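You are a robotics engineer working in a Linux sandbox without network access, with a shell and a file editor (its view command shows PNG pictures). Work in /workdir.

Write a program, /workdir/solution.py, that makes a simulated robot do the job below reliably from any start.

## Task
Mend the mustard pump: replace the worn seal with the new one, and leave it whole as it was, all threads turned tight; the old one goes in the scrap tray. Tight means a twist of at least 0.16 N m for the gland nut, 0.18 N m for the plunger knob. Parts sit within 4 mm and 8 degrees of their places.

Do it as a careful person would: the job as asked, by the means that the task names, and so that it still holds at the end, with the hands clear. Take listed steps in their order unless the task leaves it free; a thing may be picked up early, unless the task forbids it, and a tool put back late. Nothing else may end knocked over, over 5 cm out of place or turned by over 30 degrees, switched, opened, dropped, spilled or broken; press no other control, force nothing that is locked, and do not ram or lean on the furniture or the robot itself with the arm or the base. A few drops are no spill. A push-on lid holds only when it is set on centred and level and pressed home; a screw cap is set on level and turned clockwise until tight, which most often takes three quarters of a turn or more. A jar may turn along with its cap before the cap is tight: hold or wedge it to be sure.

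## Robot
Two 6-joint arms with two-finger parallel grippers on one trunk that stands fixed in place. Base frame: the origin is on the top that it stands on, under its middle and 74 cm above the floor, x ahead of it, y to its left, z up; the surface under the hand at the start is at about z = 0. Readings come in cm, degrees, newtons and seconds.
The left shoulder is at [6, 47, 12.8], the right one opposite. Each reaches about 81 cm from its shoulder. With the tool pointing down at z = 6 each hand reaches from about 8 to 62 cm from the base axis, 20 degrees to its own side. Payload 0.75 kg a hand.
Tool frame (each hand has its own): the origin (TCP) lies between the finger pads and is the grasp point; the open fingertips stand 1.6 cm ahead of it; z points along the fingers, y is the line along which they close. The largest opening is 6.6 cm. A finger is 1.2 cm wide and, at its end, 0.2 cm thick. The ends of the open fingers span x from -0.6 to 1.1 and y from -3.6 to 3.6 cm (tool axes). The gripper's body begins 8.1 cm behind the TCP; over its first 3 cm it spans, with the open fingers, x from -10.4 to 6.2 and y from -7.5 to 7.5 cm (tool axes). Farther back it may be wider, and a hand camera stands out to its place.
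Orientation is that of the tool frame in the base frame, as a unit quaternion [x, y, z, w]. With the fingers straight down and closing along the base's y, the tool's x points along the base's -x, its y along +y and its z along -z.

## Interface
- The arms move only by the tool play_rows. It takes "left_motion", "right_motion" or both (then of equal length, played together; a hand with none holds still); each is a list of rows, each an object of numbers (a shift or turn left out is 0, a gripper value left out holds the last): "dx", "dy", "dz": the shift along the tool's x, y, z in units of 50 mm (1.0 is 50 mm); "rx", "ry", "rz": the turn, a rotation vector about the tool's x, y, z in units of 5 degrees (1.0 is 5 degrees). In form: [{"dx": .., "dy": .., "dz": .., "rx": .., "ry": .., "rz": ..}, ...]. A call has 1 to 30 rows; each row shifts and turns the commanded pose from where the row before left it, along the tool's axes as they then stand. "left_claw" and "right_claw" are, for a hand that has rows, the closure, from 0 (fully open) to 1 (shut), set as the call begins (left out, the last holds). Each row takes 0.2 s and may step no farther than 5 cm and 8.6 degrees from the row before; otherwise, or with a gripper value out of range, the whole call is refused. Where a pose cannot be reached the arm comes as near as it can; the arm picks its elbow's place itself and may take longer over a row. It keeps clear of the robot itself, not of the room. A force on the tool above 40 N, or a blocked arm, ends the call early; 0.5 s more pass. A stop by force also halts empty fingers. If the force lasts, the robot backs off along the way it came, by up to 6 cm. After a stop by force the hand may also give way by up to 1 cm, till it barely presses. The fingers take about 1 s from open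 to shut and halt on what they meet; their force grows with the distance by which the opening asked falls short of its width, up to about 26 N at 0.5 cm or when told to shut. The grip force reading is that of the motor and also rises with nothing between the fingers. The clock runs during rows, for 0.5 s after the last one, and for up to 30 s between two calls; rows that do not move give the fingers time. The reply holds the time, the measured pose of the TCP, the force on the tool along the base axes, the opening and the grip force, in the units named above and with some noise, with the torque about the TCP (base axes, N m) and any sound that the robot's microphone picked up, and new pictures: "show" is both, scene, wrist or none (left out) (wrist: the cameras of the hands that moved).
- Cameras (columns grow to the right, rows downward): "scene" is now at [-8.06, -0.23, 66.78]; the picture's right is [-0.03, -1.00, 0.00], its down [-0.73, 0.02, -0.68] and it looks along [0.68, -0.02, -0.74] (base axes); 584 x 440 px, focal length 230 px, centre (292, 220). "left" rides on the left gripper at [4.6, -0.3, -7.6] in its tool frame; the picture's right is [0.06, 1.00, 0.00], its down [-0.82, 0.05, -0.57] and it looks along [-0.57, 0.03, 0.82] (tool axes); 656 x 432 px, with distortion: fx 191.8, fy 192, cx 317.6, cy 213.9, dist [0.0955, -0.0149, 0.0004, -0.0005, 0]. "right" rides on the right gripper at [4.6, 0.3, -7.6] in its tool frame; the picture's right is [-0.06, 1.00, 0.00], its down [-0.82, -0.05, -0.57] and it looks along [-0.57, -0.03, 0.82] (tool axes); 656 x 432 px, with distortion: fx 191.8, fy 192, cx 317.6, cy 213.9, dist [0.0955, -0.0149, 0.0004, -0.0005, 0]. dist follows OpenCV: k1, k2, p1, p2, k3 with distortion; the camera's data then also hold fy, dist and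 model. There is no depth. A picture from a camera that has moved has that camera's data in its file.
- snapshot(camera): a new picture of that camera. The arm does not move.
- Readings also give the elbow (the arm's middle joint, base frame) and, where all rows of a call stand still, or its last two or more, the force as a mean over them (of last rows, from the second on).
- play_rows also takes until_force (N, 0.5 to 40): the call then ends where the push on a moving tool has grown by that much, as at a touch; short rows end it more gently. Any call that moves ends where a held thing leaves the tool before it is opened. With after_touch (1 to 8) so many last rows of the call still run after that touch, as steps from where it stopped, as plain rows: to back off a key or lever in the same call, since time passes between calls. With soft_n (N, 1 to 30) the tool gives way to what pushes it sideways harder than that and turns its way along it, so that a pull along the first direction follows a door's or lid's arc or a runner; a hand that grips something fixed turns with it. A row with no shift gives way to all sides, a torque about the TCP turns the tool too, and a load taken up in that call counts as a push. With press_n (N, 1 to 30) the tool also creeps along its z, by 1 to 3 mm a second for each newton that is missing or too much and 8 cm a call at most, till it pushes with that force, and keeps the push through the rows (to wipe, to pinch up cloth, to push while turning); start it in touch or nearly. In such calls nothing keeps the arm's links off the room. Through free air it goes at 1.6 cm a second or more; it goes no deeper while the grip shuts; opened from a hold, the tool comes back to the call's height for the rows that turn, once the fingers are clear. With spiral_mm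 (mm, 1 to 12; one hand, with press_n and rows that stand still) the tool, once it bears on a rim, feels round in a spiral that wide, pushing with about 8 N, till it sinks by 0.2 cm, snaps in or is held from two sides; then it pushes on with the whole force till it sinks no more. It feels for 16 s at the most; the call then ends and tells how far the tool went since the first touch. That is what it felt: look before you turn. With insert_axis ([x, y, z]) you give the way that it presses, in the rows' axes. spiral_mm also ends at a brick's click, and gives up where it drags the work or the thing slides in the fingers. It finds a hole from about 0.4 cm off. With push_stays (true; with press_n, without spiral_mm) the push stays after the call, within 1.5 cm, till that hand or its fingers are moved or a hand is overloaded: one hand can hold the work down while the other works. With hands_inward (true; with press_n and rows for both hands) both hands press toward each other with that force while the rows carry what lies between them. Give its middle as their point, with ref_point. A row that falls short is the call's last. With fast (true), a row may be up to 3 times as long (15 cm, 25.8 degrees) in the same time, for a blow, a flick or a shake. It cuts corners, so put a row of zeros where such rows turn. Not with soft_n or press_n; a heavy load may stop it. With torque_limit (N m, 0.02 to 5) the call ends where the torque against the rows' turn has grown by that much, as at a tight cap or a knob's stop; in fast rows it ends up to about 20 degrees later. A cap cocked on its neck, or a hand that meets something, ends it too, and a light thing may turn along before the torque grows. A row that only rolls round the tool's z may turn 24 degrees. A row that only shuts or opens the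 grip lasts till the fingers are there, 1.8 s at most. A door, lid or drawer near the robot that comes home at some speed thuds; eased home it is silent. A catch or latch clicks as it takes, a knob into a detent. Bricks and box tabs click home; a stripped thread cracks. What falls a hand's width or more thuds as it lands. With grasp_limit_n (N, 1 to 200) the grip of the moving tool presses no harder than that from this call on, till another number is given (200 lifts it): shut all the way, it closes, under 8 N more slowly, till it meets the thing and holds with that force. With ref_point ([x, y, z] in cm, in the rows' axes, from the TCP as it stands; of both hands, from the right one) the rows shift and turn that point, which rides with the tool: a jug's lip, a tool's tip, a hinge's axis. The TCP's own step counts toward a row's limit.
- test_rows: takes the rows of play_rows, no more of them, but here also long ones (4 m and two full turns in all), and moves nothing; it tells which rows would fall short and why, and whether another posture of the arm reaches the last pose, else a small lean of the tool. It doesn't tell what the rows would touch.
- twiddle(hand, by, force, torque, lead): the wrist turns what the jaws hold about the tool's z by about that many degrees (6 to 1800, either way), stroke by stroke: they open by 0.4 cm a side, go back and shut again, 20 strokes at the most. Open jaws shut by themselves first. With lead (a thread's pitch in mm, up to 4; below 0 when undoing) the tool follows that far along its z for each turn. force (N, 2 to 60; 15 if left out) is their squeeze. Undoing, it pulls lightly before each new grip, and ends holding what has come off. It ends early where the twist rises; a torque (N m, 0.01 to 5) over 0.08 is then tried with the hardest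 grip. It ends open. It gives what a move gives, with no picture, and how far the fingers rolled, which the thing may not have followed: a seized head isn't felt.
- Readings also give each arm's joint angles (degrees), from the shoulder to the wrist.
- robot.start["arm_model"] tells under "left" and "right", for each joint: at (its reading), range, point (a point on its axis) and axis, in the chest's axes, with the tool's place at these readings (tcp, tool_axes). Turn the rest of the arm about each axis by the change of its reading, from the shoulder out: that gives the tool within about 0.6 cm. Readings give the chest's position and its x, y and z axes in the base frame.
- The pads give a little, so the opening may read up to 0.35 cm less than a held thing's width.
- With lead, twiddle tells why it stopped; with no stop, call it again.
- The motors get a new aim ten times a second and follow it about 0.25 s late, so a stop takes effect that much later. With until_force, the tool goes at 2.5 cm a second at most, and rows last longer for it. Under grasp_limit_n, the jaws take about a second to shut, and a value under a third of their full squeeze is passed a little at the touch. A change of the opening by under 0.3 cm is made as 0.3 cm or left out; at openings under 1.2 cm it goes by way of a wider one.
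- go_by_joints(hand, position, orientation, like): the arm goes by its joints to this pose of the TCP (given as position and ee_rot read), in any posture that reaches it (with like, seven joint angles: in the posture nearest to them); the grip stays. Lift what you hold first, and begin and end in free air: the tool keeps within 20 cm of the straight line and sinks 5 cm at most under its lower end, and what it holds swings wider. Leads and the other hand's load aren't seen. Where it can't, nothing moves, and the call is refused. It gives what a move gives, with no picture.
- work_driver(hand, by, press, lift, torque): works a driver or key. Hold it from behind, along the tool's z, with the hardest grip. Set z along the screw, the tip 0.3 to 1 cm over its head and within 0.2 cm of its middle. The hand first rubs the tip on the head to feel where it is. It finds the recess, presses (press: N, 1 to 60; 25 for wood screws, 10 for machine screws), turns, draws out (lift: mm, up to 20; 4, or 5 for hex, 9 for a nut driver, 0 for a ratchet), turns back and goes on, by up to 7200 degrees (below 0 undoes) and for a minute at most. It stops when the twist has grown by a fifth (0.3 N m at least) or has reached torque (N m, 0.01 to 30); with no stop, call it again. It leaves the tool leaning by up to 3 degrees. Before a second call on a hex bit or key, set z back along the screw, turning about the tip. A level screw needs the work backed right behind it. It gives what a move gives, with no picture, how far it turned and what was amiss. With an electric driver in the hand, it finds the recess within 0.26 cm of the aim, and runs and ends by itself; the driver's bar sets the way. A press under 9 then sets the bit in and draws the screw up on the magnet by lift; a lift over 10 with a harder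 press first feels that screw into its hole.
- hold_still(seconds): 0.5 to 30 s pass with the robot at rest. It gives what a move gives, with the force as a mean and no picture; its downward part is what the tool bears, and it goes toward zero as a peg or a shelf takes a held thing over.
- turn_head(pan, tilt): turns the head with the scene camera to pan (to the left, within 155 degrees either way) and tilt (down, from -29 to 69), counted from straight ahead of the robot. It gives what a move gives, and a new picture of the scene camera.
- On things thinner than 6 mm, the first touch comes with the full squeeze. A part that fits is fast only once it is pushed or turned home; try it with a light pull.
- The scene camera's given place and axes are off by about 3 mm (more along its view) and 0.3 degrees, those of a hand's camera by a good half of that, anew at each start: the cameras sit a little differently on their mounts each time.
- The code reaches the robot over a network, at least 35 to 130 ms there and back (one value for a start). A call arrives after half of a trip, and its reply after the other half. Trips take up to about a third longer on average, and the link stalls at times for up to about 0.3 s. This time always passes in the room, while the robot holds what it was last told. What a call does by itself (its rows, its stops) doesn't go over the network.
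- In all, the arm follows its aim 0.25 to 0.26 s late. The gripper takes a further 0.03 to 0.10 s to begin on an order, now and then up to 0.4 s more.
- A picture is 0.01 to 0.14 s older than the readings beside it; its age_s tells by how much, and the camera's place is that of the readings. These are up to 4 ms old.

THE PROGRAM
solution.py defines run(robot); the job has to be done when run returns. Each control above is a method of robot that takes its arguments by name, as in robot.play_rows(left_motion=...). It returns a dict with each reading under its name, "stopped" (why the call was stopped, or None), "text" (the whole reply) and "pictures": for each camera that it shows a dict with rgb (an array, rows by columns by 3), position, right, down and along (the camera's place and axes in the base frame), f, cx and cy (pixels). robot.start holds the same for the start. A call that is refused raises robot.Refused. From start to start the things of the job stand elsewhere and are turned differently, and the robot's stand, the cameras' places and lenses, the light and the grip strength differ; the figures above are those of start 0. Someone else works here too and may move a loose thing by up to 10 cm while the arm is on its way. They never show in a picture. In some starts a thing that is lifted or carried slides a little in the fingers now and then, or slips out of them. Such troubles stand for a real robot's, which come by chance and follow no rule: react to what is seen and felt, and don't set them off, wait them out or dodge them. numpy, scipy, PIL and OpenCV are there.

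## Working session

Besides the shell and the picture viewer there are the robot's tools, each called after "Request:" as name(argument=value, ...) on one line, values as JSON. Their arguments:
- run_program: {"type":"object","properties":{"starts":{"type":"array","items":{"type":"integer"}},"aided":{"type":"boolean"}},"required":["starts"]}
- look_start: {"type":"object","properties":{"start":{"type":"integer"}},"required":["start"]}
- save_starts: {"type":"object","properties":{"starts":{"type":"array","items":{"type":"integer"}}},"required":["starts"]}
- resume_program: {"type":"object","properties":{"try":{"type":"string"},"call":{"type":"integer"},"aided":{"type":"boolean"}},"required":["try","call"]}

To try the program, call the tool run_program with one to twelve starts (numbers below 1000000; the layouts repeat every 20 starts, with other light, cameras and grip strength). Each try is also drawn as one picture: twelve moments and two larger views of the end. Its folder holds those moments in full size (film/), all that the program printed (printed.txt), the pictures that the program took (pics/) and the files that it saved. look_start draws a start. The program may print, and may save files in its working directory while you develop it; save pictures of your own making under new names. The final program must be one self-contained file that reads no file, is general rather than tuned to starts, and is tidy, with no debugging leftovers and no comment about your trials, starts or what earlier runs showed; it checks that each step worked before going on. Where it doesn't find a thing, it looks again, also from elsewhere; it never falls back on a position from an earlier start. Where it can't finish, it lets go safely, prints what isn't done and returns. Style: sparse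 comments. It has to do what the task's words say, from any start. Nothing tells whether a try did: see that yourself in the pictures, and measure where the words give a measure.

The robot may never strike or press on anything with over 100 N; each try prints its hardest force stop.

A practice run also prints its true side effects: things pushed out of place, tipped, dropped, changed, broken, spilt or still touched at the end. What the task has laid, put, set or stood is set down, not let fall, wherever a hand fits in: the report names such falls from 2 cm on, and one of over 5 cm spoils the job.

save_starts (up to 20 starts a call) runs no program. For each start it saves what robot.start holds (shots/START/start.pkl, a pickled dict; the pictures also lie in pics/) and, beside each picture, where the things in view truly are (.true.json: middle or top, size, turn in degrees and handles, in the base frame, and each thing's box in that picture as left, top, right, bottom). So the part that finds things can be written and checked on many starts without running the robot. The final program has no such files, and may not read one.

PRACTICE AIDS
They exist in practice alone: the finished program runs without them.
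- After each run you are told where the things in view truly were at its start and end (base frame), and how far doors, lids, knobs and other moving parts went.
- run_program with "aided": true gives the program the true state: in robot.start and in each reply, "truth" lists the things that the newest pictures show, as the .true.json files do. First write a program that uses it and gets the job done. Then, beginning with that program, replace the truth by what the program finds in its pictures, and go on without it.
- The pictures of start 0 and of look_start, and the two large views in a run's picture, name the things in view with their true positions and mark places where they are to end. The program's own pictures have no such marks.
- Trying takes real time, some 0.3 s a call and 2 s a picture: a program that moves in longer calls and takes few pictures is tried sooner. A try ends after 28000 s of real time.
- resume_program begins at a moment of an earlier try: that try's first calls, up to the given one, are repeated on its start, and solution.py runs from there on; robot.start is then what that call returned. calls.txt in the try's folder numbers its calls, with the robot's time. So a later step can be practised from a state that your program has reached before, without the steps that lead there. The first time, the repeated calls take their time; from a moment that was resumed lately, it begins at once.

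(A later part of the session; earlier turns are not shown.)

View /tmp/a.png

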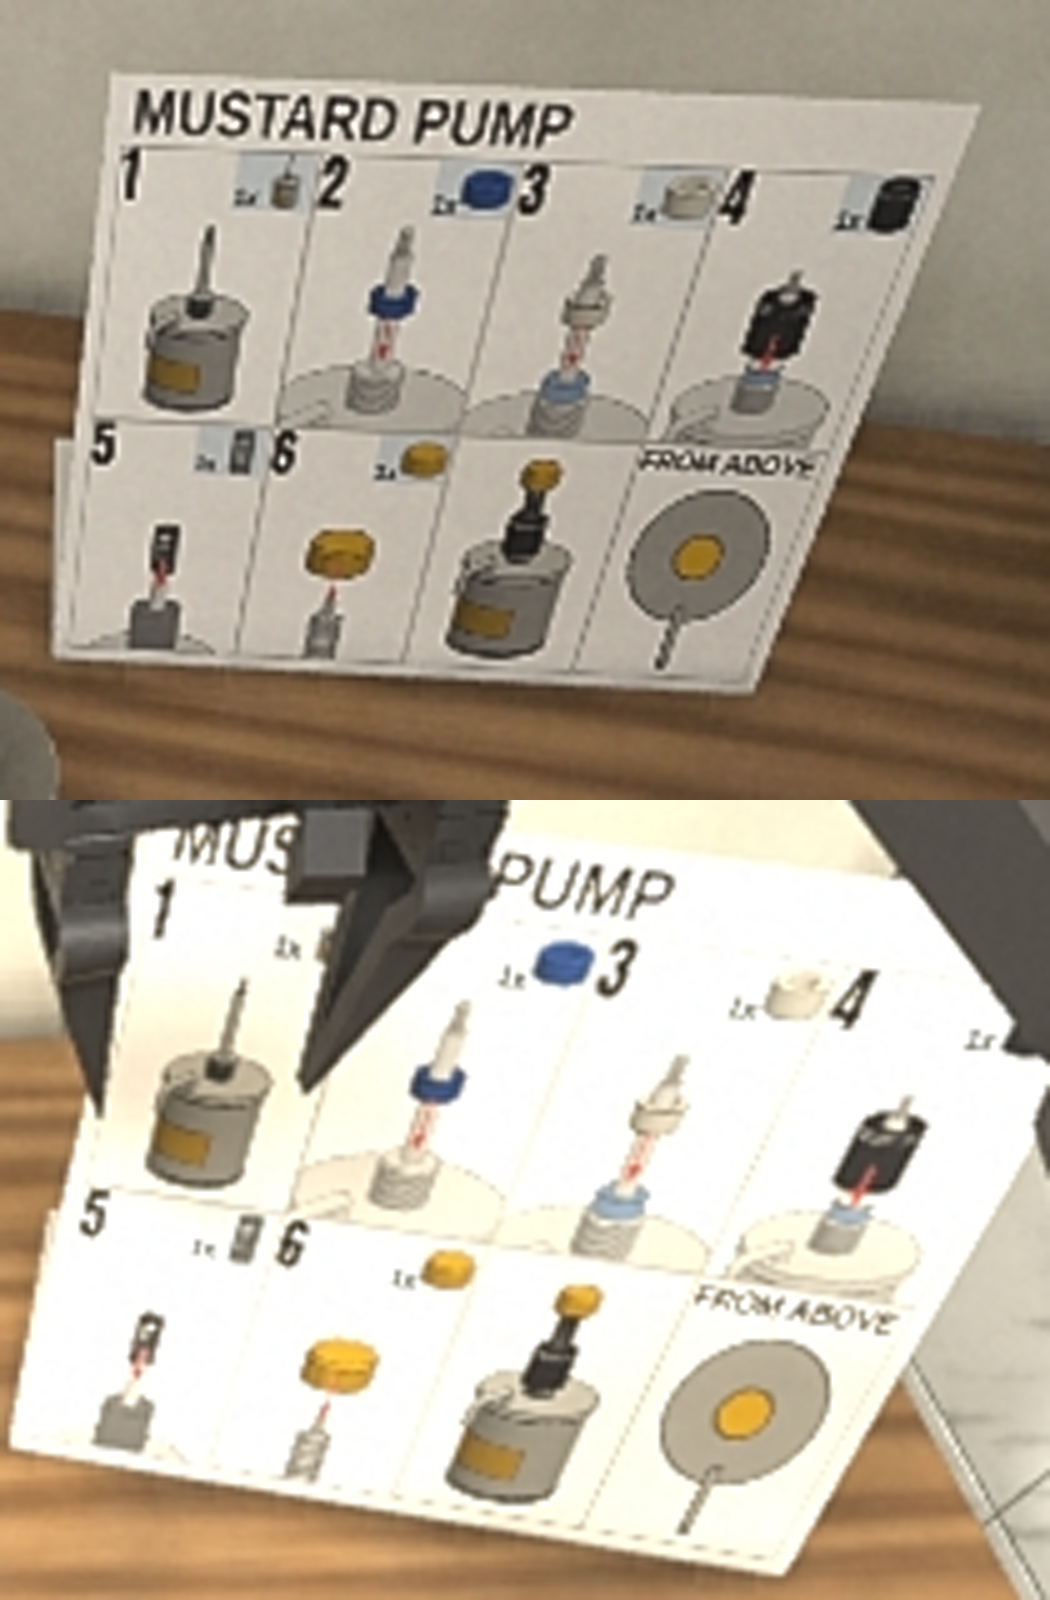

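```bash
mkdir -p /workdir/dev; cd /workdir; cat > dev/base.py <<'EOF'
import numpy as np, cv2, pickle, os, time
from scipy.spatial.transform import Rotation as Rot
np.set_printoptions(precision=2, suppress=True, linewidth=150)
DOWN = np.array([[-1.,0,0],[0,1,0],[0,0,-1]])
def rz(d): return Rot.from_euler('z',d,degrees=True).as_matrix()
def ry(d): return Rot.from_euler('y',d,degrees=True).as_matrix()
def rx(d): return Rot.from_euler('x',d,degrees=True).as_matrix()
LOG=[]
class Arm:
    def __init__(s, robot, side):
        s.robot, s.side = robot, side
        s.take(robot.start)
        s.cp, s.cR = s.p.copy(), s.R.copy()
    def take(s, r):
        s.r=r
        s.p=np.array(r[s.side+'_position'],float)
        s.R=Rot.from_quat(r[s.side+'_ee_rot']).as_matrix()
        s.f=np.array(r[s.side+'_force']); s.w=r[s.side+'_grip_width']
        LOG.append(r)
        return r
    def rows(s, p, R, step=2.5, ang=6, still=0):
        rv=Rot.from_matrix(s.cR.T@R).as_rotvec(degrees=True)
        n=max(1,int(np.ceil(max(np.linalg.norm(p-s.cp)/step,np.linalg.norm(rv)/ang))))
        out=[];Rk=s.cR.copy();d=(p-s.cp)/n
        for i in range(n):
            t=Rk.T@d/5
            out.append(dict(dx=t[0],dy=t[1],dz=t[2],rx=rv[0]/n/5,ry=rv[1]/n/5,rz=rv[2]/n/5))
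            Rk=Rk@Rot.from_rotvec(rv/n,degrees=True).as_matrix()
        return [{k:float(v) for k,v in r.items()} for r in out]+[{'dx':0.}]*still
    def play(s, rows, claw=None, **kw):
        a={s.side+'_motion':rows}
        if claw is not None: a[s.side+'_claw']=claw
        return s.take(s.robot.play_rows(**a,**kw))
    def move(s, p, R=None, step=2.5, ang=6, still=0, claw=None, **kw):
        p=np.array(p,float); R=s.cR if R is None else R
        rows=s.rows(p,R,step,ang,still)
        while len(rows)>30:
            s.play(rows[:30],claw); rows=rows[30:]
        r=s.play(rows,claw,**kw)
        s.cp,s.cR=p,R
        s.say()
        return r
    def say(s,t=''):
        print(t,s.side,'t',s.r['time_s'],'cmd',s.cp,'err',s.p-s.cp,'rot',Rot.from_matrix(s.R@s.cR.T).as_rotvec(degrees=True),'F',s.f,'w',s.w,s.r['stopped'])
def dump():
    pickle.dump(LOG,open('log.pkl','wb'))
EOF
cat > dev/e1.py <<'EOF'
def run(robot):
    print(os.getcwd(), os.listdir('.'), os.path.exists('/workdir/dev'))
    print([m for m in dir(robot) if not m.startswith('_')])
    A=Arm(robot,'right')
    T={t['name']:t for t in robot.start['truth']} if isinstance(robot.start['truth'],list) else robot.start['truth']
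    print(robot.start['truth'])
    c=np.array([29.5,-3,0])
    r=A.move(A.cp,still=2)
    print(r['text'])
    r=A.move(A.cp,still=2)
    A.move(c+[0,0,30],DOWN,show='both')
    A.move(c+[0,0,30],DOWN,still=3,show='wrist')
    A.move(c+[0,0,26],DOWN,still=1,show='wrist')
    A.move(c+[0,0,24],DOWN,still=1,show='wrist')
    A.move(c+[0,0,26],DOWN@rz(45),still=1,show='wrist')
    A.move(c+[0,0,26],DOWN@rz(-45),still=1,show='wrist')
    A.move(c+[0,-12,26],DOWN@rz(-90),still=1,show='wrist')
    A.move(c+[0,-12,18],DOWN@rz(-90),still=1,show='wrist')
    A.move(c+[0,-12,12],DOWN@rz(-90),still=1,show='wrist')
    A.move([26.5,-27,12],DOWN,still=1,show='wrist')
    A.move([22.5,-27,4],DOWN,still=1,show='wrist')
    A.move([36.1,-32.2,4],DOWN,still=1,show='wrist')
    A.move([36.1,-23.6,20],DOWN,still=1,show='wrist')
    r=A.move([42,-23.6,16],ry(-25)@DOWN,still=1,show='both')
    print(r['text']); print(r.keys())
    dump()
EOF
cat dev/base.py dev/e1.py > solution.py
```

```text
(no output)
```

Request:
run_program(starts=[0], aided=true)

```text
start 0: the program ran to its end; ended at 31 s after 16 calls; force stops 0; side effects: none; picture: runs/002_start0/film.png
truly, at the start (base frame, cm): new seal middle [36.1, -32.2, 0.5], turned -52.0 degrees; return spring middle [29.5, -3.0, 17.3], turned -90.0 degrees; gland nut middle [29.5, -3.0, 13.4], turned -90.0 degrees; plunger knob middle [29.5, -3.0, 20.4], turned -90.0 degrees; scrap tray top [26.5, 25.0, 0.4], turned -90.0 degrees; mustard pump middle [27.3, -3.0, 10.4], turned -90.0 degrees; peg board middle [26.5, -27.0, 0.8], turned -90.0 degrees; leaflet middle [60.4, -23.6, 13.3], turned -98.0 degrees; scrap tray middle [26.5, 25.0, 1.3], turned -90.0 degrees
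truly, at the end (base frame, cm): new seal middle [36.1, -32.2, 0.5], turned -52.0 degrees; return spring middle [29.5, -3.0, 17.3], turned -90.0 degrees; gland nut middle [29.5, -3.0, 13.4], turned -90.0 degrees; plunger knob middle [29.5, -3.0, 20.4], turned -90.0 degrees; scrap tray top [26.5, 25.0, 0.4], turned -90.0 degrees; leaflet middle [60.4, -23.6, 13.3], turned -98.0 degrees; peg board middle [26.5, -27.0, 0.8], turned -90.0 degrees; mustard pump middle [27.3, -3.0, 10.4], turned -90.0 degrees; scrap tray middle [26.5, 25.0, 1.3], turned -90.0 degrees
1.03  0.69  0.23] F [12.5 20.7 10.8] w 6.6 None
 right t 7.5 cmd [29.5 -3.  24. ] err [ 0.53 -3.09 -0.08] rot [-1.03  0.57  0.23] F [12.1 19.8  8.5] w 6.6 None
 right t 9.9 cmd [29.5 -3.  26. ] err [ 0.31 -3.43  0.75] rot [-0.11  0.04  0.08] F [-5.3 -8.6 -6.2] w 6.6 None
 right t 13.9 cmd [29.5 -3.  26. ] err [ 0.28 -3.42  0.8 ] rot [ 0.06  0.15 -0.08] F [ -8.9 -15.2 -10.6] w 6.6 None
 right t 16.3 cmd [ 29.5 -15.   26. ] err [ 0.38 -3.23  0.34] rot [-0.49  0.65 -0.4 ] F [ 9.6 11.8  6.3] w 6.6 None
 right t 17.9 cmd [ 29.5 -15.   18. ] err [ 0.43 -3.18  0.72] rot [-0.08  0.24 -0.32] F [4.9 6.  3.5] w 6.6 None
 right t 19.3 cmd [ 29.5 -15.   12. ] err [ 0.39 -3.23  1.32] rot [ 0.41 -0.24 -0.16] F [-0.4  0.6  5.3] w 6.6 None
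 right t 23.1 cmd [ 26.5 -27.   12. ] err [ 0.31 -3.22  0.7 ] rot [0.23 0.34 0.46] F [7.  6.  0.4] w 6.6 None
 right t 24.7 cmd [ 22.5 -27.    4. ] err [ 0.38 -3.03  1.3 ] rot [ 0.57 -0.34  0.  ] F [1.8 0.7 5.7] w 6.6 None
 right t 26.7 cmd [ 36.1 -32.2   4. ] err [-0.1  -3.36  0.78] rot [0.34 0.   0.  ] F [-8.1 -3.  -0.7] w 6.6 None
 right t 29.1 cmd [ 36.1 -23.6  20. ] err [ 0.05 -3.35  0.61] rot [0.34 0.11 0.11] F [-8.3 -5.8 -6.6] w 6.6 None
 right t 31.0 cmd [ 42.  -23.6  16. ] err [ 0.4  -3.2   0.39] rot [ 0.05  0.76 -0.22] F [9.4 6.9 2.5] w 6.6 None
time_s: 31.0
left_position: [30.09, 47.05, 33.44]
left_ee_rot: [0.0, 1.0, 0.0, -0.006]
left_force: [-0.8, 0.2, -0.1]
left_torque: [-0.03, -0.01, 0.04]
left_grip_width: 6.6
left_grasp_force: 0.1
left_joint angles: [-0.1, -18.4, 0.0, 88.4, 0.0, 110.8, -0.2]
left_elbow: [2.2, 47.0, 43.1]
right_position: [42.4, -26.8, 16.39]
right_ee_rot: [0.002, 0.978, 0.0, 0.21]
right_force: [9.4, 6.9, 2.5]
right_torque: [-0.1, 0.32, -0.15]
right_grip_width: 6.6
right_grasp_force: 0.1
right_joint angles: [35.6, -0.2, 0.0, 106.0, -16.8, 55.4, 43.0]
right_elbow: [10.81, -43.6, 42.8]
right joints allow a turn about the tool's z of: [130.0, -210.0]
chest position: [0.01, -0.02, 12.81]
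chest axes: [[1.0, 0.0, 0.0], [0.0, 1.0, 0.0], [0.0, 0.0, 1.0]]
head pan, tilt: [-1.6, 47.3]
dict_keys(['stopped', 'text', 'time_s', 'left_position', 'left_ee_rot', 'left_force', 'left_torque', 'left_grip_width', 'left_grasp_force', 'left_joint angles', 'left_elbow', 'right_position', 'right_ee_rot', 'right_force', 'right_torque', 'right_grip_width', 'right_grasp_force', 'right_joint angles', 'right_elbow', "right joints allow a turn about the tool's z of", 'chest position', 'chest axes', 'head pan, tilt', 'truth', 'pictures'])
```

```bash
cd /workdir; ls -R runs/002_start0 | head -70; cut -c1-400 runs/002_start0/printed.txt | head -40; cat runs/002_start0/calls.txt | cut -c1-200 | head
```

```text
runs/002_start0:
calls.txt
film
film.png
log.pkl
pics
printed.txt
solution.py

runs/002_start0/film:
00_0s.png
01_4s.png
02_4s.png
03_10s.png
04_16s.png
05_16s.png
06_23s.png
07_23s.png
08_29s.png
09_31s.png
10_31s.png
11_31s.png

runs/002_start0/pics:
000_left.json
000_left.png
000_right.json
000_right.png
000_scene.json
000_scene.png
003_right.json
003_right.png
003_scene.json
003_scene.png
004_right.json
004_right.png
005_right.json
005_right.png
006_right.json
006_right.png
007_right.json
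007_right.png
009_right.json
009_right.png
010_right.json
010_right.png
012_right.json
012_right.png
013_right.json
013_right.png
014_right.json
014_right.png
016_right.json
016_right.png
017_right.json
017_right.png
018_right.json
018_right.png
020_right.json
020_right.png
020_scene.json
020_scene.png
/workdir/runs/002_start0 ['.link', 'solution.py', 'printed.txt', 'pics'] True
['Refused', 'start']
[{'name': 'new seal', 'centre': [36.1, -32.2, 0.5], 'size': [2.7, 2.7, 1.0], 'yaw': -52.0, 'tilt': 0, 'foot_top_z': [0.0, 1.0]}, {'name': 'return spring', 'centre': [29.5, -3.0, 17.3], 'size': [2.2, 2.1, 4.0], 'yaw': -90.0, 'tilt': 0, 'foot_top_z': [15.3, 19.3]}, {'name': 'gland nut', 'centre': [29.5, -3.0, 13.4], 'size': [4.4, 4.4, 3.8], 'yaw': -90.0, 'tilt': 0, 'foot_top_z': [11.5, 15.3]}, {'nam
 right t 1.2 cmd [ 30.76 -17.41  33.84] err [-0.03  0.04  0.  ] rot [-0.    0.11 -0.  ] F [-0.2  0.2  1.5] w 6.6 None
time_s: 1.2
left_position: [30.07, 47.05, 33.43]
left_ee_rot: [0.0, 1.0, 0.0, -0.005]
left_force: [-2.1, 0.2, -3.4]
left_mean force: [-2.19, 0.1, -2.65]
left_torque: [-0.02, -0.25, -0.02]
left_grip_width: 6.6
left_grasp_force: 0.0
left_joint angles: [-0.1, -18.5, 0.0, 88.5, 0.0, 110.7, -0.2]
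left_elbow: [2.1, 47.01, 43.12]
right_position: [30.73, -17.37, 33.84]
right_ee_rot: [-0.003, 1.0, -0.004, -0.005]
right_force: [-0.2, 0.2, 1.5]
right_mean force: [0.21, 0.71, 1.0]
right_torque: [-0.14, 0.04, -0.04]
right_grip_width: 6.6
right_grasp_force: 0.0
right_joint angles: [50.0, 11.2, 0.0, 53.7, 0.3, 115.8, 49.8]
right_elbow: [13.49, -38.0, 41.1]
right joints allow a turn about the tool's z of: [120.0, -220.0]
chest position: [0.01, -0.02, 12.81]
chest axes: [[1.0, 0.0, 0.0], [0.0, 1.0, 0.0], [0.0, 0.0, 1.0]]
head pan, tilt: [-1.6, 47.3]
 right t 2.4 cmd [ 30.76 -17.41  33.84] err [-0.03  0.04 -0.01] rot [-0.    0.11 -0.  ] F [0.5 0.5 1.7] w 6.6 None
 right t 4.0 cmd [29.5 -3.  30. ] err [ 0.27 -3.54  0.85] rot [-0.23  0.23  0.34] F [-3.2 -7.5 -3.8] w 6.6 None
 right t 5.3 cmd [29.5 -3.  30. ] err [ 0.27 -3.54  0.84] rot [-0.23  0.11  0.34] F [-3.  -4.7 -2.1] w 6.6 None
 right t 6.5 cmd [29.5 -3.  26. ] err [ 0.52 -3.1  -0.13] rot [-1.03  0.69  0.23] F [12.5 20.7 10.8] w 6.6 None
 right t 7.5 cmd [29.5 -3.  24. ] err [ 0.53 -3.09 -0.08] rot [-1.03  0.57  0.23] F [12.1 19.8  8.5] w 6.6 None
 right t 9.9 cmd [29.5 -3.  26. ] err [ 0.31 -3.43  0.75] rot [-0.11  0.04  0.08] F [-5.3 -8.6 -6.2] w 6.6 None
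 right t 13.9 cmd [29.5 -3.  26. ] err [ 0.28 -3.42  0.8 ] rot [ 0.06  0.15 -0.08] F [ -8.9 -15.2 -10.6] w 6.6 None
 right t 16.3 cmd [ 29.5 -15.   26. ] err [ 0.38 -3.23  0.34] rot [-0.49  0.65 -0.4 ] F [ 9.6 11.8  6.3] w 6.6 None
 right t 17.9 cmd [ 29.5 -15.   18. ] err [ 0.43 -3.18  0.72] rot [-0.08  0.24 -0.32] F [4.9 6.  3.5] w 6.6 None
 right t 19.3 cmd [ 29.5 -15.   12. ] err [ 0.39 -3.23  1.32] rot [ 0.41 -0.24 -0.16] F [-0.4  0.6  5.3] w 6.6 None
 right t 23.1 cmd [ 26.5 -27.   12. ] err [ 0.31 -3.22  0.7 ] rot [0.23 0.34 0.46] F [7.  6.  0.4] w 6.6 None
 right t 24.7 cmd [ 22.5 -27.    4. ] err [ 0.38 -3.03  1.3 ] rot [ 0.57 -0.34  0.  ] F [1.8 0.7 5.7] w 6.6 None
 right t 26.7 cmd [ 36.1 -32.2   4. ] err [-0.1  -3.36  0.78] rot [0.34 0.   0.  ] F [-8.1 -3.  -0.7] w 6.6 None
1 1.2 s play_rows
2 2.4 s play_rows
3 4.0 s play_rows
4 5.3 s play_rows
5 6.5 s play_rows
6 7.5 s play_rows
7 9.9 s play_rows
8 13.9 s play_rows
9 16.3 s play_rows
10 17.9 s play_rows
```

```bash
cd /workdir; python3 -c "
import pickle
L=pickle.load(open('runs/002_start0/log.pkl','rb'))
for i in (3,4,5,7): print(i,'\n'.join(l for l in L[i]['text'].split('\n') if not l.startswith(('left','chest','head'))),'\n')
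print(L[3]['truth'])
print(L[3]['pictures']['right'].keys())
"; sed -n 1,30p runs/002_start0/calls.txt
```

```text
3 time_s: 4.0
right_position: [29.77, -6.54, 30.85]
right_ee_rot: [-0.003, 1.0, -0.002, -0.002]
right_force: [-3.2, -7.5, -3.8]
right_torque: [-0.06, 0.11, 0.12]
right_grip_width: 6.6
right_grasp_force: 0.1
right_joint angles: [59.5, 36.3, 0.0, 18.3, 0.1, 125.7, 59.2]
right_elbow: [17.4, -27.49, 33.41]
right hand out of reach, approached as far as the arm can: row 5 (row 5: joint 5 at its end (1 is at the shoulder); short by 1.0 cm and 0.0 degrees)
right joints allow a turn about the tool's z of: [110.0, -230.0] 

4 time_s: 5.3
right_position: [29.77, -6.54, 30.84]
right_ee_rot: [-0.003, 1.0, -0.002, -0.001]
right_force: [-3.0, -4.7, -2.1]
right_mean force: [-3.06, -5.76, -2.36]
right_torque: [-0.06, 0.11, 0.07]
right_grip_width: 6.6
right_grasp_force: 0.0
right_joint angles: [59.5, 36.3, 0.0, 18.2, 0.1, 125.7, 59.2]
right_elbow: [17.4, -27.49, 33.41]
right joints allow a turn about the tool's z of: [110.0, -230.0] 

5 time_s: 6.5
right_position: [30.02, -6.1, 25.87]
right_ee_rot: [-0.002, 1.0, -0.009, -0.006]
right_force: [12.5, 20.7, 10.8]
right_torque: [-0.19, 0.26, 0.06]
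right_grip_width: 6.6
right_grasp_force: 0.0
right_joint angles: [59.5, 28.1, 0.0, 43.6, 0.1, 109.5, 59.3]
right_elbow: [15.81, -30.29, 36.5]
right joints allow a turn about the tool's z of: [110.0, -230.0] 

7 time_s: 9.9
right_position: [29.81, -6.43, 26.75]
right_ee_rot: [0.382, 0.924, -0.001, 0.0]
right_force: [-5.3, -8.6, -6.2]
right_torque: [0.15, -0.11, -0.01]
right_grip_width: 6.6
right_grasp_force: 0.0
right_joint angles: [59.6, 26.5, 0.0, 44.5, 0.0, 109.1, 104.4]
right_elbow: [15.51, -30.9, 37.01]
right joints allow a turn about the tool's z of: [70.0, -280.0] 

[{'name': 'new seal', 'centre': [36.1, -32.2, 0.5], 'size': [2.7, 2.7, 1.0], 'yaw': -52.0, 'tilt': 0, 'foot_top_z': [0.0, 1.0]}, {'name': 'return spring', 'centre': [29.5, -3.0, 17.3], 'size': [2.2, 2.1, 4.0], 'yaw': -90.0, 'tilt': 0, 'foot_top_z': [15.3, 19.3]}, {'name': 'gland nut', 'centre': [29.5, -3.0, 13.4], 'size': [4.4, 4.4, 3.8], 'yaw': -90.0, 'tilt': 0, 'foot_top_z': [11.5, 15.3]}, {'name': 'plunger knob', 'centre': [29.5, -3.0, 20.4], 'size': [4.2, 4.2, 2.1], 'yaw': -90.0, 'tilt': 0, 'foot_top_z': [19.3, 21.4]}, {'name': 'scrap tray', 'top': [26.5, 25.0, 0.4], 'size': [13.6, 9.6], 'yaw': -90.0}, {'name': 'mustard pump', 'centre': [27.3, -3.0, 10.4], 'size': [12.0, 16.5, 20.8], 'yaw': -90.0, 'tilt': 0, 'foot_top_z': [0.0, 20.8]}, {'name': 'peg board', 'centre': [26.5, -27.0, 0.8], 'size': [7.0, 7.0, 1.6], 'yaw': -90.0, 'tilt': 0, 'foot_top_z': [0.0, 1.6]}, {'name': 'scrap tray', 'centre': [26.5, 25.0, 1.3], 'size': [15.0, 11.0, 2.5], 'yaw': -90.0, 'tilt': 0, 'foot_top_z': [0.0, 2.5]}, {'name': 'leaflet', 'centre': [60.4, -23.6, 13.3], 'size': [42.0, 19.3, 26.5], 'yaw': -98.0, 'tilt': 0, 'foot_top_z': [0.0, 26.5]}]
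dict_keys(['position', 'right', 'down', 'along', 'f', 'cx', 'cy', 'fy', 'dist', 'model', 'age_s', 'rgb'])
1 1.2 s play_rows
2 2.4 s play_rows
3 4.0 s play_rows
4 5.3 s play_rows
5 6.5 s play_rows
6 7.5 s play_rows
7 9.9 s play_rows
8 13.9 s play_rows
9 16.3 s play_rows
10 17.9 s play_rows
11 19.3 s play_rows
12 23.1 s play_rows
13 24.7 s play_rows
14 26.7 s play_rows
15 29.1 s play_rows
16 31.0 s play_rows
```

View /workdir/runs/002_start0/film.png

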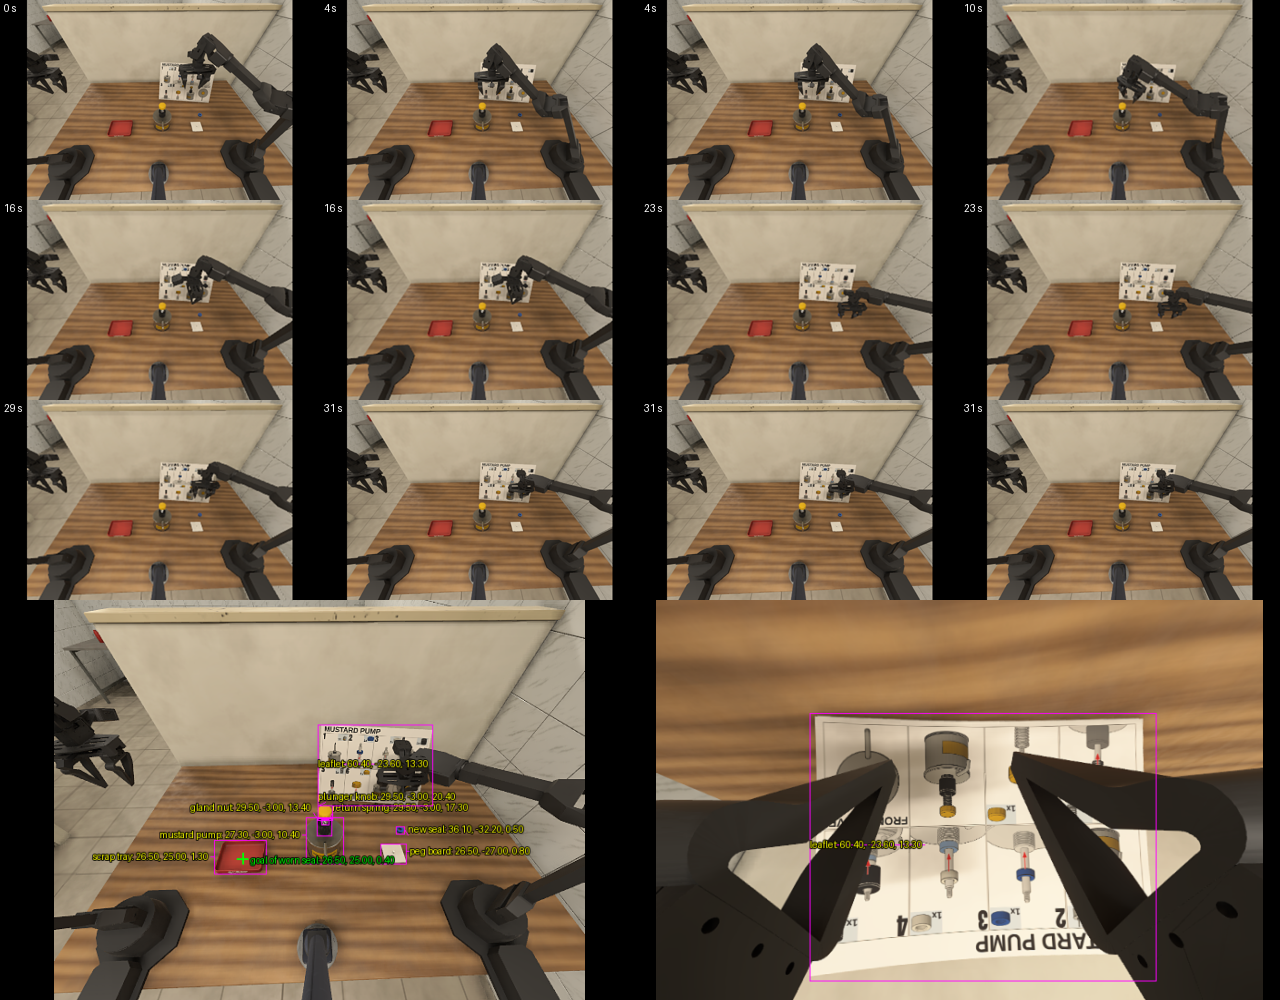

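```bash
cd /workdir; cat > dev/mont.py <<'EOF'
import sys, cv2, numpy as np
# mont.py out cols scale [x0,y0,x1,y1|all] files...
out,cols,sc,crop=sys.argv[1],int(sys.argv[2]),float(sys.argv[3]),sys.argv[4]
ims=[]
for f in sys.argv[5:]:
    a=cv2.imread(f)
    if crop!='all':
        x0,y0,x1,y1=map(int,crop.split(',')); a=a[y0:y1,x0:x1]
    a=cv2.resize(a,None,fx=sc,fy=sc,interpolation=cv2.INTER_CUBIC if sc>1 else cv2.INTER_AREA)
    t=f.split('/'); t=(t[1][:14]+' ' if len(t)>2 else '')+t[-1][:-4]
    cv2.putText(a,t,(3,14),0,0.45,(0,0,0),3);cv2.putText(a,t,(3,14),0,0.45,(0,255,0),1)
    ims.append(a)
h=max(i.shape[0] for i in ims);w=max(i.shape[1] for i in ims)
ims=[cv2.copyMakeBorder(i,0,h-i.shape[0],0,w-i.shape[1],0) for i in ims]
while len(ims)%cols: ims.append(ims[0]*0)
cv2.imwrite(out,np.vstack([np.hstack(ims[i:i+cols]) for i in range(0,len(ims),cols)]))
EOF
P=runs/002_start0/pics; python3 dev/mont.py /tmp/a.png 3 1 all $P/{006,007,009,012,013,014,016,017,018}_right.png
```

```text
(no output)
```

View /tmp/a.png

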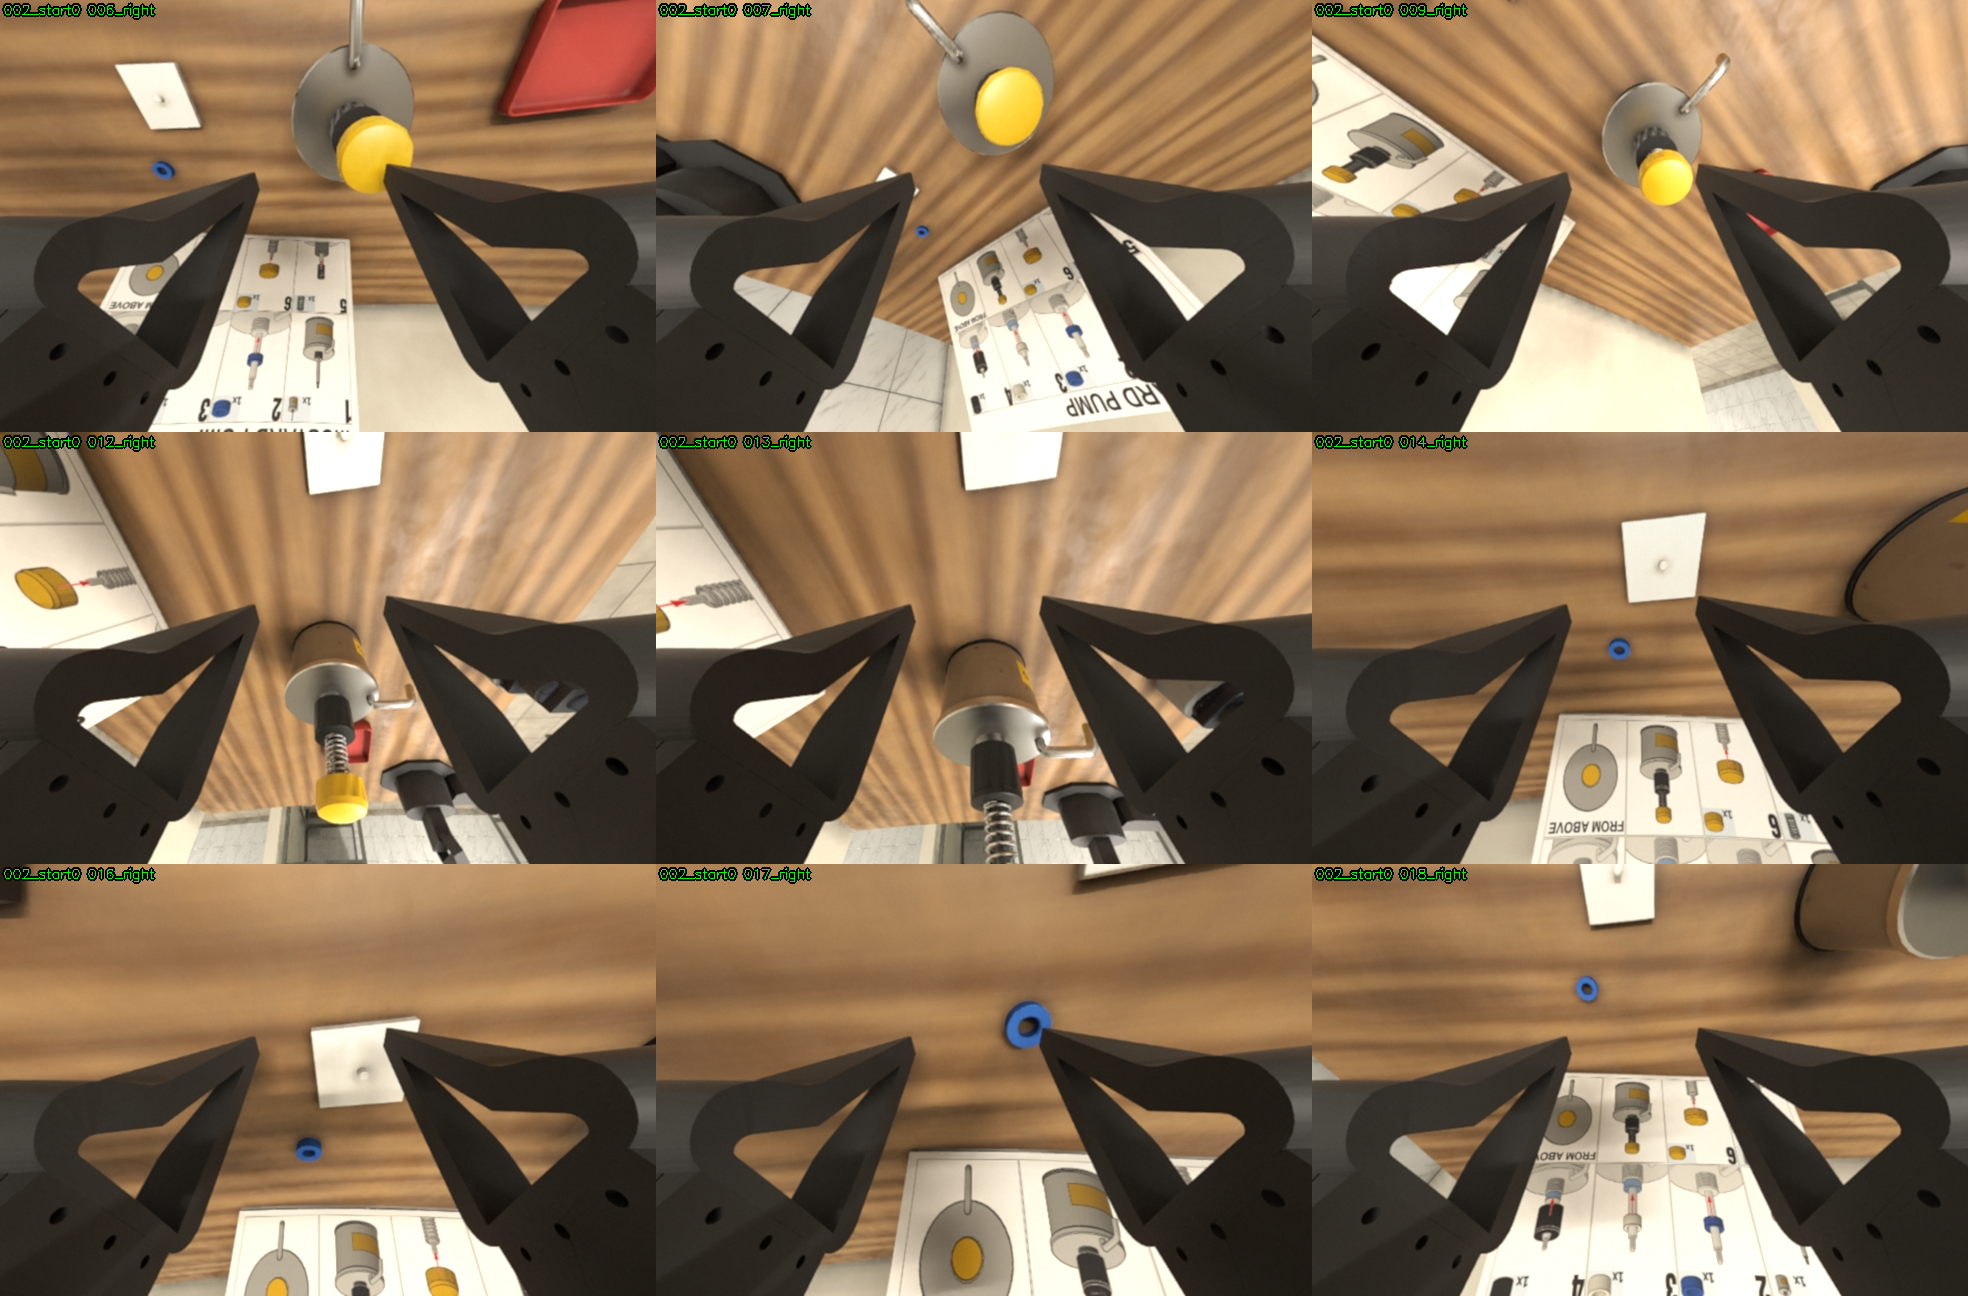

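```bash
cd /workdir; cat > dev/vis.py <<'EOF'
import numpy as np, cv2, pickle
from scipy.spatial.transform import Rotation as Rot
np.set_printoptions(precision=2, suppress=True, linewidth=160)
def camR(p): 
    R=np.stack([p['right'],p['down'],p['along']],1); u,s,v=np.linalg.svd(R); return u@v
def projc(p,Q):
    x=Q[...,0]/Q[...,2];y=Q[...,1]/Q[...,2]
    if 'dist' in p:
        k1,k2,p1,p2,k3=p['dist'];r2=x*x+y*y;g=1+k1*r2+k2*r2*r2+k3*r2**3
        x,y=x*g+2*p1*x*y+p2*(r2+2*x*x),y*g+p1*(r2+2*y*y)+2*p2*x*y
    return np.stack([p['f']*x+p['cx'],p.get('fy',p['f'])*y+p['cy']],-1)
def proj(p,P,R=None,t=None):
    R=camR(p) if R is None else R; t=p['position'] if t is None else t
    return projc(p,(np.asarray(P,float)-t)@R)
def circ(c,r,z,n=72):
    a=np.linspace(0,2*np.pi,n,endpoint=False); return np.stack([c[0]+r*np.cos(a),c[1]+r*np.sin(a),a*0+z],1)
def big(p,s): return cv2.resize(p['rgb'][...,::-1],None,fx=s,fy=s,interpolation=cv2.INTER_CUBIC)
def dots(im,uv,s,col=(0,255,0)):
    for u,v in uv:
        if abs(u)<2000 and abs(v)<2000: cv2.circle(im,(int((u+.5)*s),int((v+.5)*s)),1,col,-1)
EOF
cat > /tmp/o.py <<'EOF'
import sys; sys.path.insert(0,'/workdir/dev')
from vis import *
L=pickle.load(open('runs/002_start0/log.pkl','rb'))
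out=[]
for i in (6,8,10,11,12,14):
    p=L[i]['pictures']['right'];im=big(p,1.5)
    c=(29.5,-3)
    for r,z in ((2.1,21.4),(2.1,19.3),(2.2,15.3),(2.2,11.5),(6,10.5),(5.7,0)): dots(im,proj(p,circ(c,r,z)),1.5)
    dots(im,proj(p,circ((36.1,-32.2),1.35,1)),1.5)
    dots(im,proj(p,[[26.5+a,-27+b,.8] for a in(-3.5,0,3.5) for b in (-3.5,0,3.5)]),1.5,(0,0,255))
    out.append(im[:,150:800])
cv2.imwrite('/tmp/a.png',np.vstack([np.hstack(out[:3]),np.hstack(out[3:])]))
EOF
python3 /tmp/o.py
```

```text
(no output)
```

View /tmp/a.png

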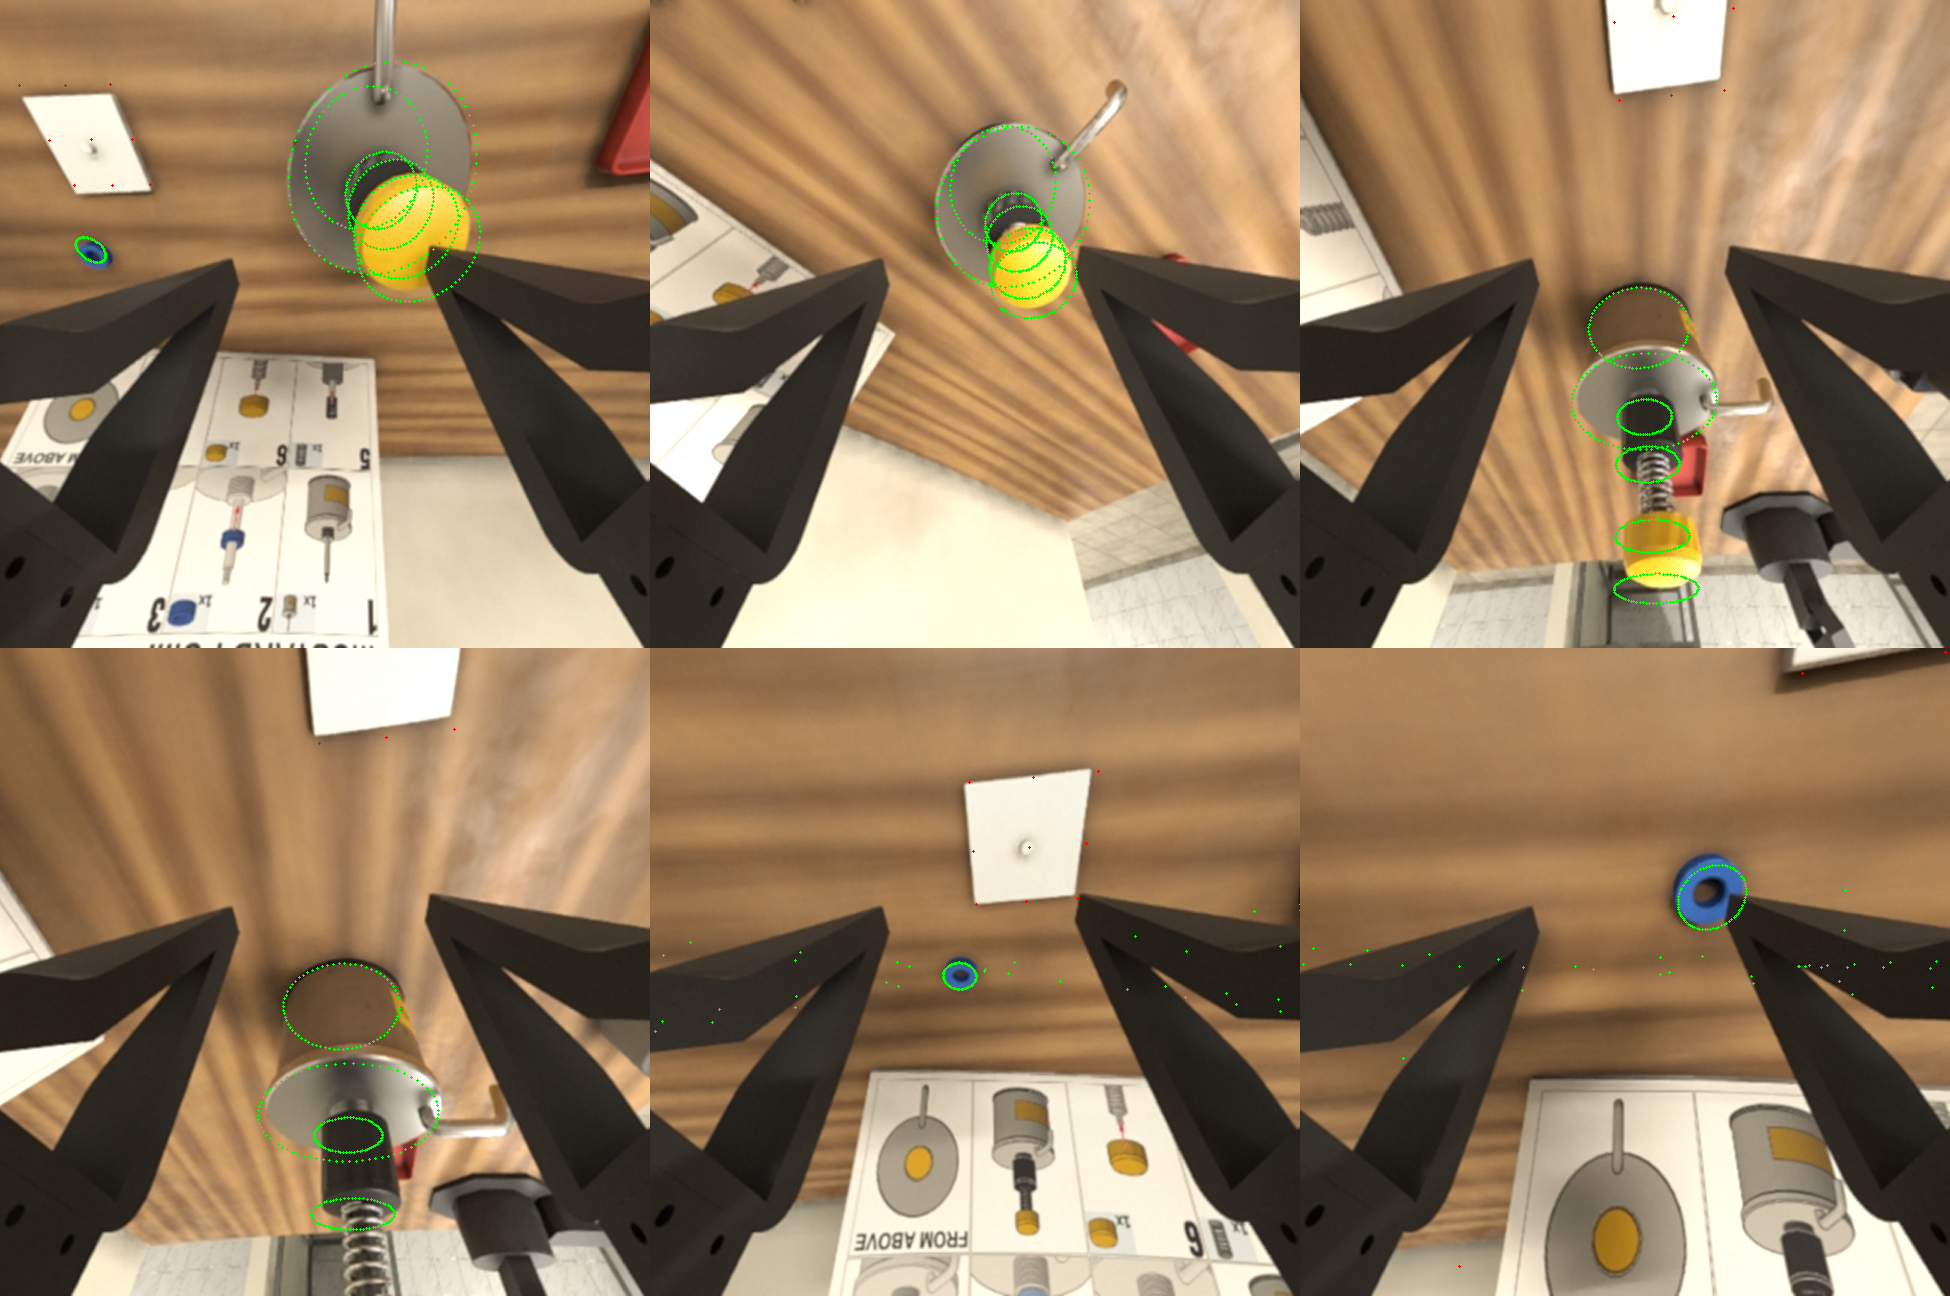

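```bash
cd /workdir; cat > dev/base.py <<'EOF'
import numpy as np, cv2, pickle, os, time
from scipy.spatial.transform import Rotation as Rot
np.set_printoptions(precision=2, suppress=True, linewidth=150)
DOWN = np.array([[-1.,0,0],[0,1,0],[0,0,-1]])
def rz(d): return Rot.from_euler('z',d,degrees=True).as_matrix()
def ry(d): return Rot.from_euler('y',d,degrees=True).as_matrix()
def rx(d): return Rot.from_euler('x',d,degrees=True).as_matrix()
LOG=[]
STD=('time_s','left_','right_','chest','head','left joints','right joints')
def extra(r): return ' | '.join(l for l in r['text'].split('\n') if not l.startswith(STD))
class Arm:
    def __init__(s, robot, side):
        s.robot, s.side = robot, side
        s.take(robot.start)
    def take(s, r):
        s.r=r
        s.p=np.array(r[s.side+'_position'],float)
        s.R=Rot.from_quat(r[s.side+'_ee_rot']).as_matrix()
        s.f=np.array(r[s.side+'_force']); s.w=r[s.side+'_grip_width']
        LOG.append(r)
        return r
    def rows(s, p, R, step=2.5, ang=6, still=0):
        rv=Rot.from_matrix(s.R.T@R).as_rotvec(degrees=True)
        if np.hypot(rv[0],rv[1])<3: ang=max(ang,8)
        n=max(1,int(np.ceil(max(np.linalg.norm(p-s.p)/step,np.linalg.norm(rv)/ang))))
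        out=[];Rk=s.R.copy();d=(p-s.p)/n
        for i in range(n):
            t=Rk.T@d/5
            out.append(dict(dx=t[0],dy=t[1],dz=t[2],rx=rv[0]/n/5,ry=rv[1]/n/5,rz=rv[2]/n/5))
            Rk=Rk@Rot.from_rotvec(rv/n,degrees=True).as_matrix()
        return [{k:float(v) for k,v in r.items()} for r in out]+[{'dx':0.}]*still
    def play(s, rows, claw=None, **kw):
        a={s.side+'_motion':rows}
        if claw is not None: a[s.side+'_claw']=claw
        return s.take(s.robot.play_rows(**a,**kw))
    def move(s, p, R=None, step=2.5, ang=6, still=0, claw=None, quiet=False, **kw):
        p=np.array(p,float); R=s.R if R is None else R
        rows=s.rows(p,R,step,ang,still)
        while len(rows)>30:
            s.play(rows[:30],claw); rows=rows[30:]
        r=s.play(rows,claw,**kw)
        if not quiet: s.say('err %s rot %s'%(s.p-p,Rot.from_matrix(s.R@R.T).as_rotvec(degrees=True)))
        return r
    def go(s,p,R,tol=0.05,n=4,show=None,**kw):
        for i in range(n):
            s.move(p,R,quiet=True,**kw)
            if np.linalg.norm(s.p-p)<tol: break
        s.say('go%d err %s rot %s'%(i,s.p-p,Rot.from_matrix(s.R@R.T).as_rotvec(degrees=True)))
        if show: s.snap()
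    def snap(s):
        r=s.play([{'dx':0.}],show='wrist'); print('   pic log',len(LOG)-1); return r
    def grip(s,c,**kw):
        s.play([{'dx':0.}]*2,claw=c,**kw); s.say('grip')
    def say(s,t=''):
        print(len(LOG)-1,s.side[0],'t',s.r['time_s'],'p',s.p,t,'F',s.f,'T',np.array(s.r[s.side+'_torque']),'w',s.w,s.r[s.side+'_grasp_force'],s.r['stopped'] or '',extra(s.r))
    def truth(s,*names):
        for t in s.r.get('truth',[]):
            if 'centre' in t and any(n in t['name'] for n in names): print('      ',t['name'],t['centre'],t['size'],'yaw',t['yaw'],'tilt',t['tilt'],t['foot_top_z'])
def dump():
    pickle.dump(LOG,open('log.pkl','wb'))
EOF
cat > dev/e2.py <<'EOF'
def run(robot):
    A=Arm(robot,'right')
    c=np.array([29.5,-3,0])
    A.move(c+[0,-8,26],DOWN)
    A.go(c+[0,0,25],DOWN,show=1)
    for ax in range(3):
        for sg in (1,-1):
            ps=[]
            for i in range(8):
                d=np.zeros(3);d[ax]=0.1*sg; p0=A.p.copy()
                A.move(A.p+d,quiet=True); ps.append((A.p-p0)*10)
            print(ax,sg,' '.join(str(np.round(x,1)) for x in ps),A.f)
    A.go(c+[0,0,23.5],DOWN,show=1)
    A.go(c+[0,0,21.2],DOWN,show=1)
    A.grip(1,grasp_limit_n=15)
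    A.snap();A.truth('knob','pump')
    for i in range(8):
        A.take(robot.twiddle(hand='right',by=-180,force=20,lead=-1.5));A.say('tw')
        A.snap();A.truth('knob','pump')
        if A.w<4.4: break
    dump()
EOF
cat dev/base.py dev/e2.py > solution.py
```

```text
(no output)
```

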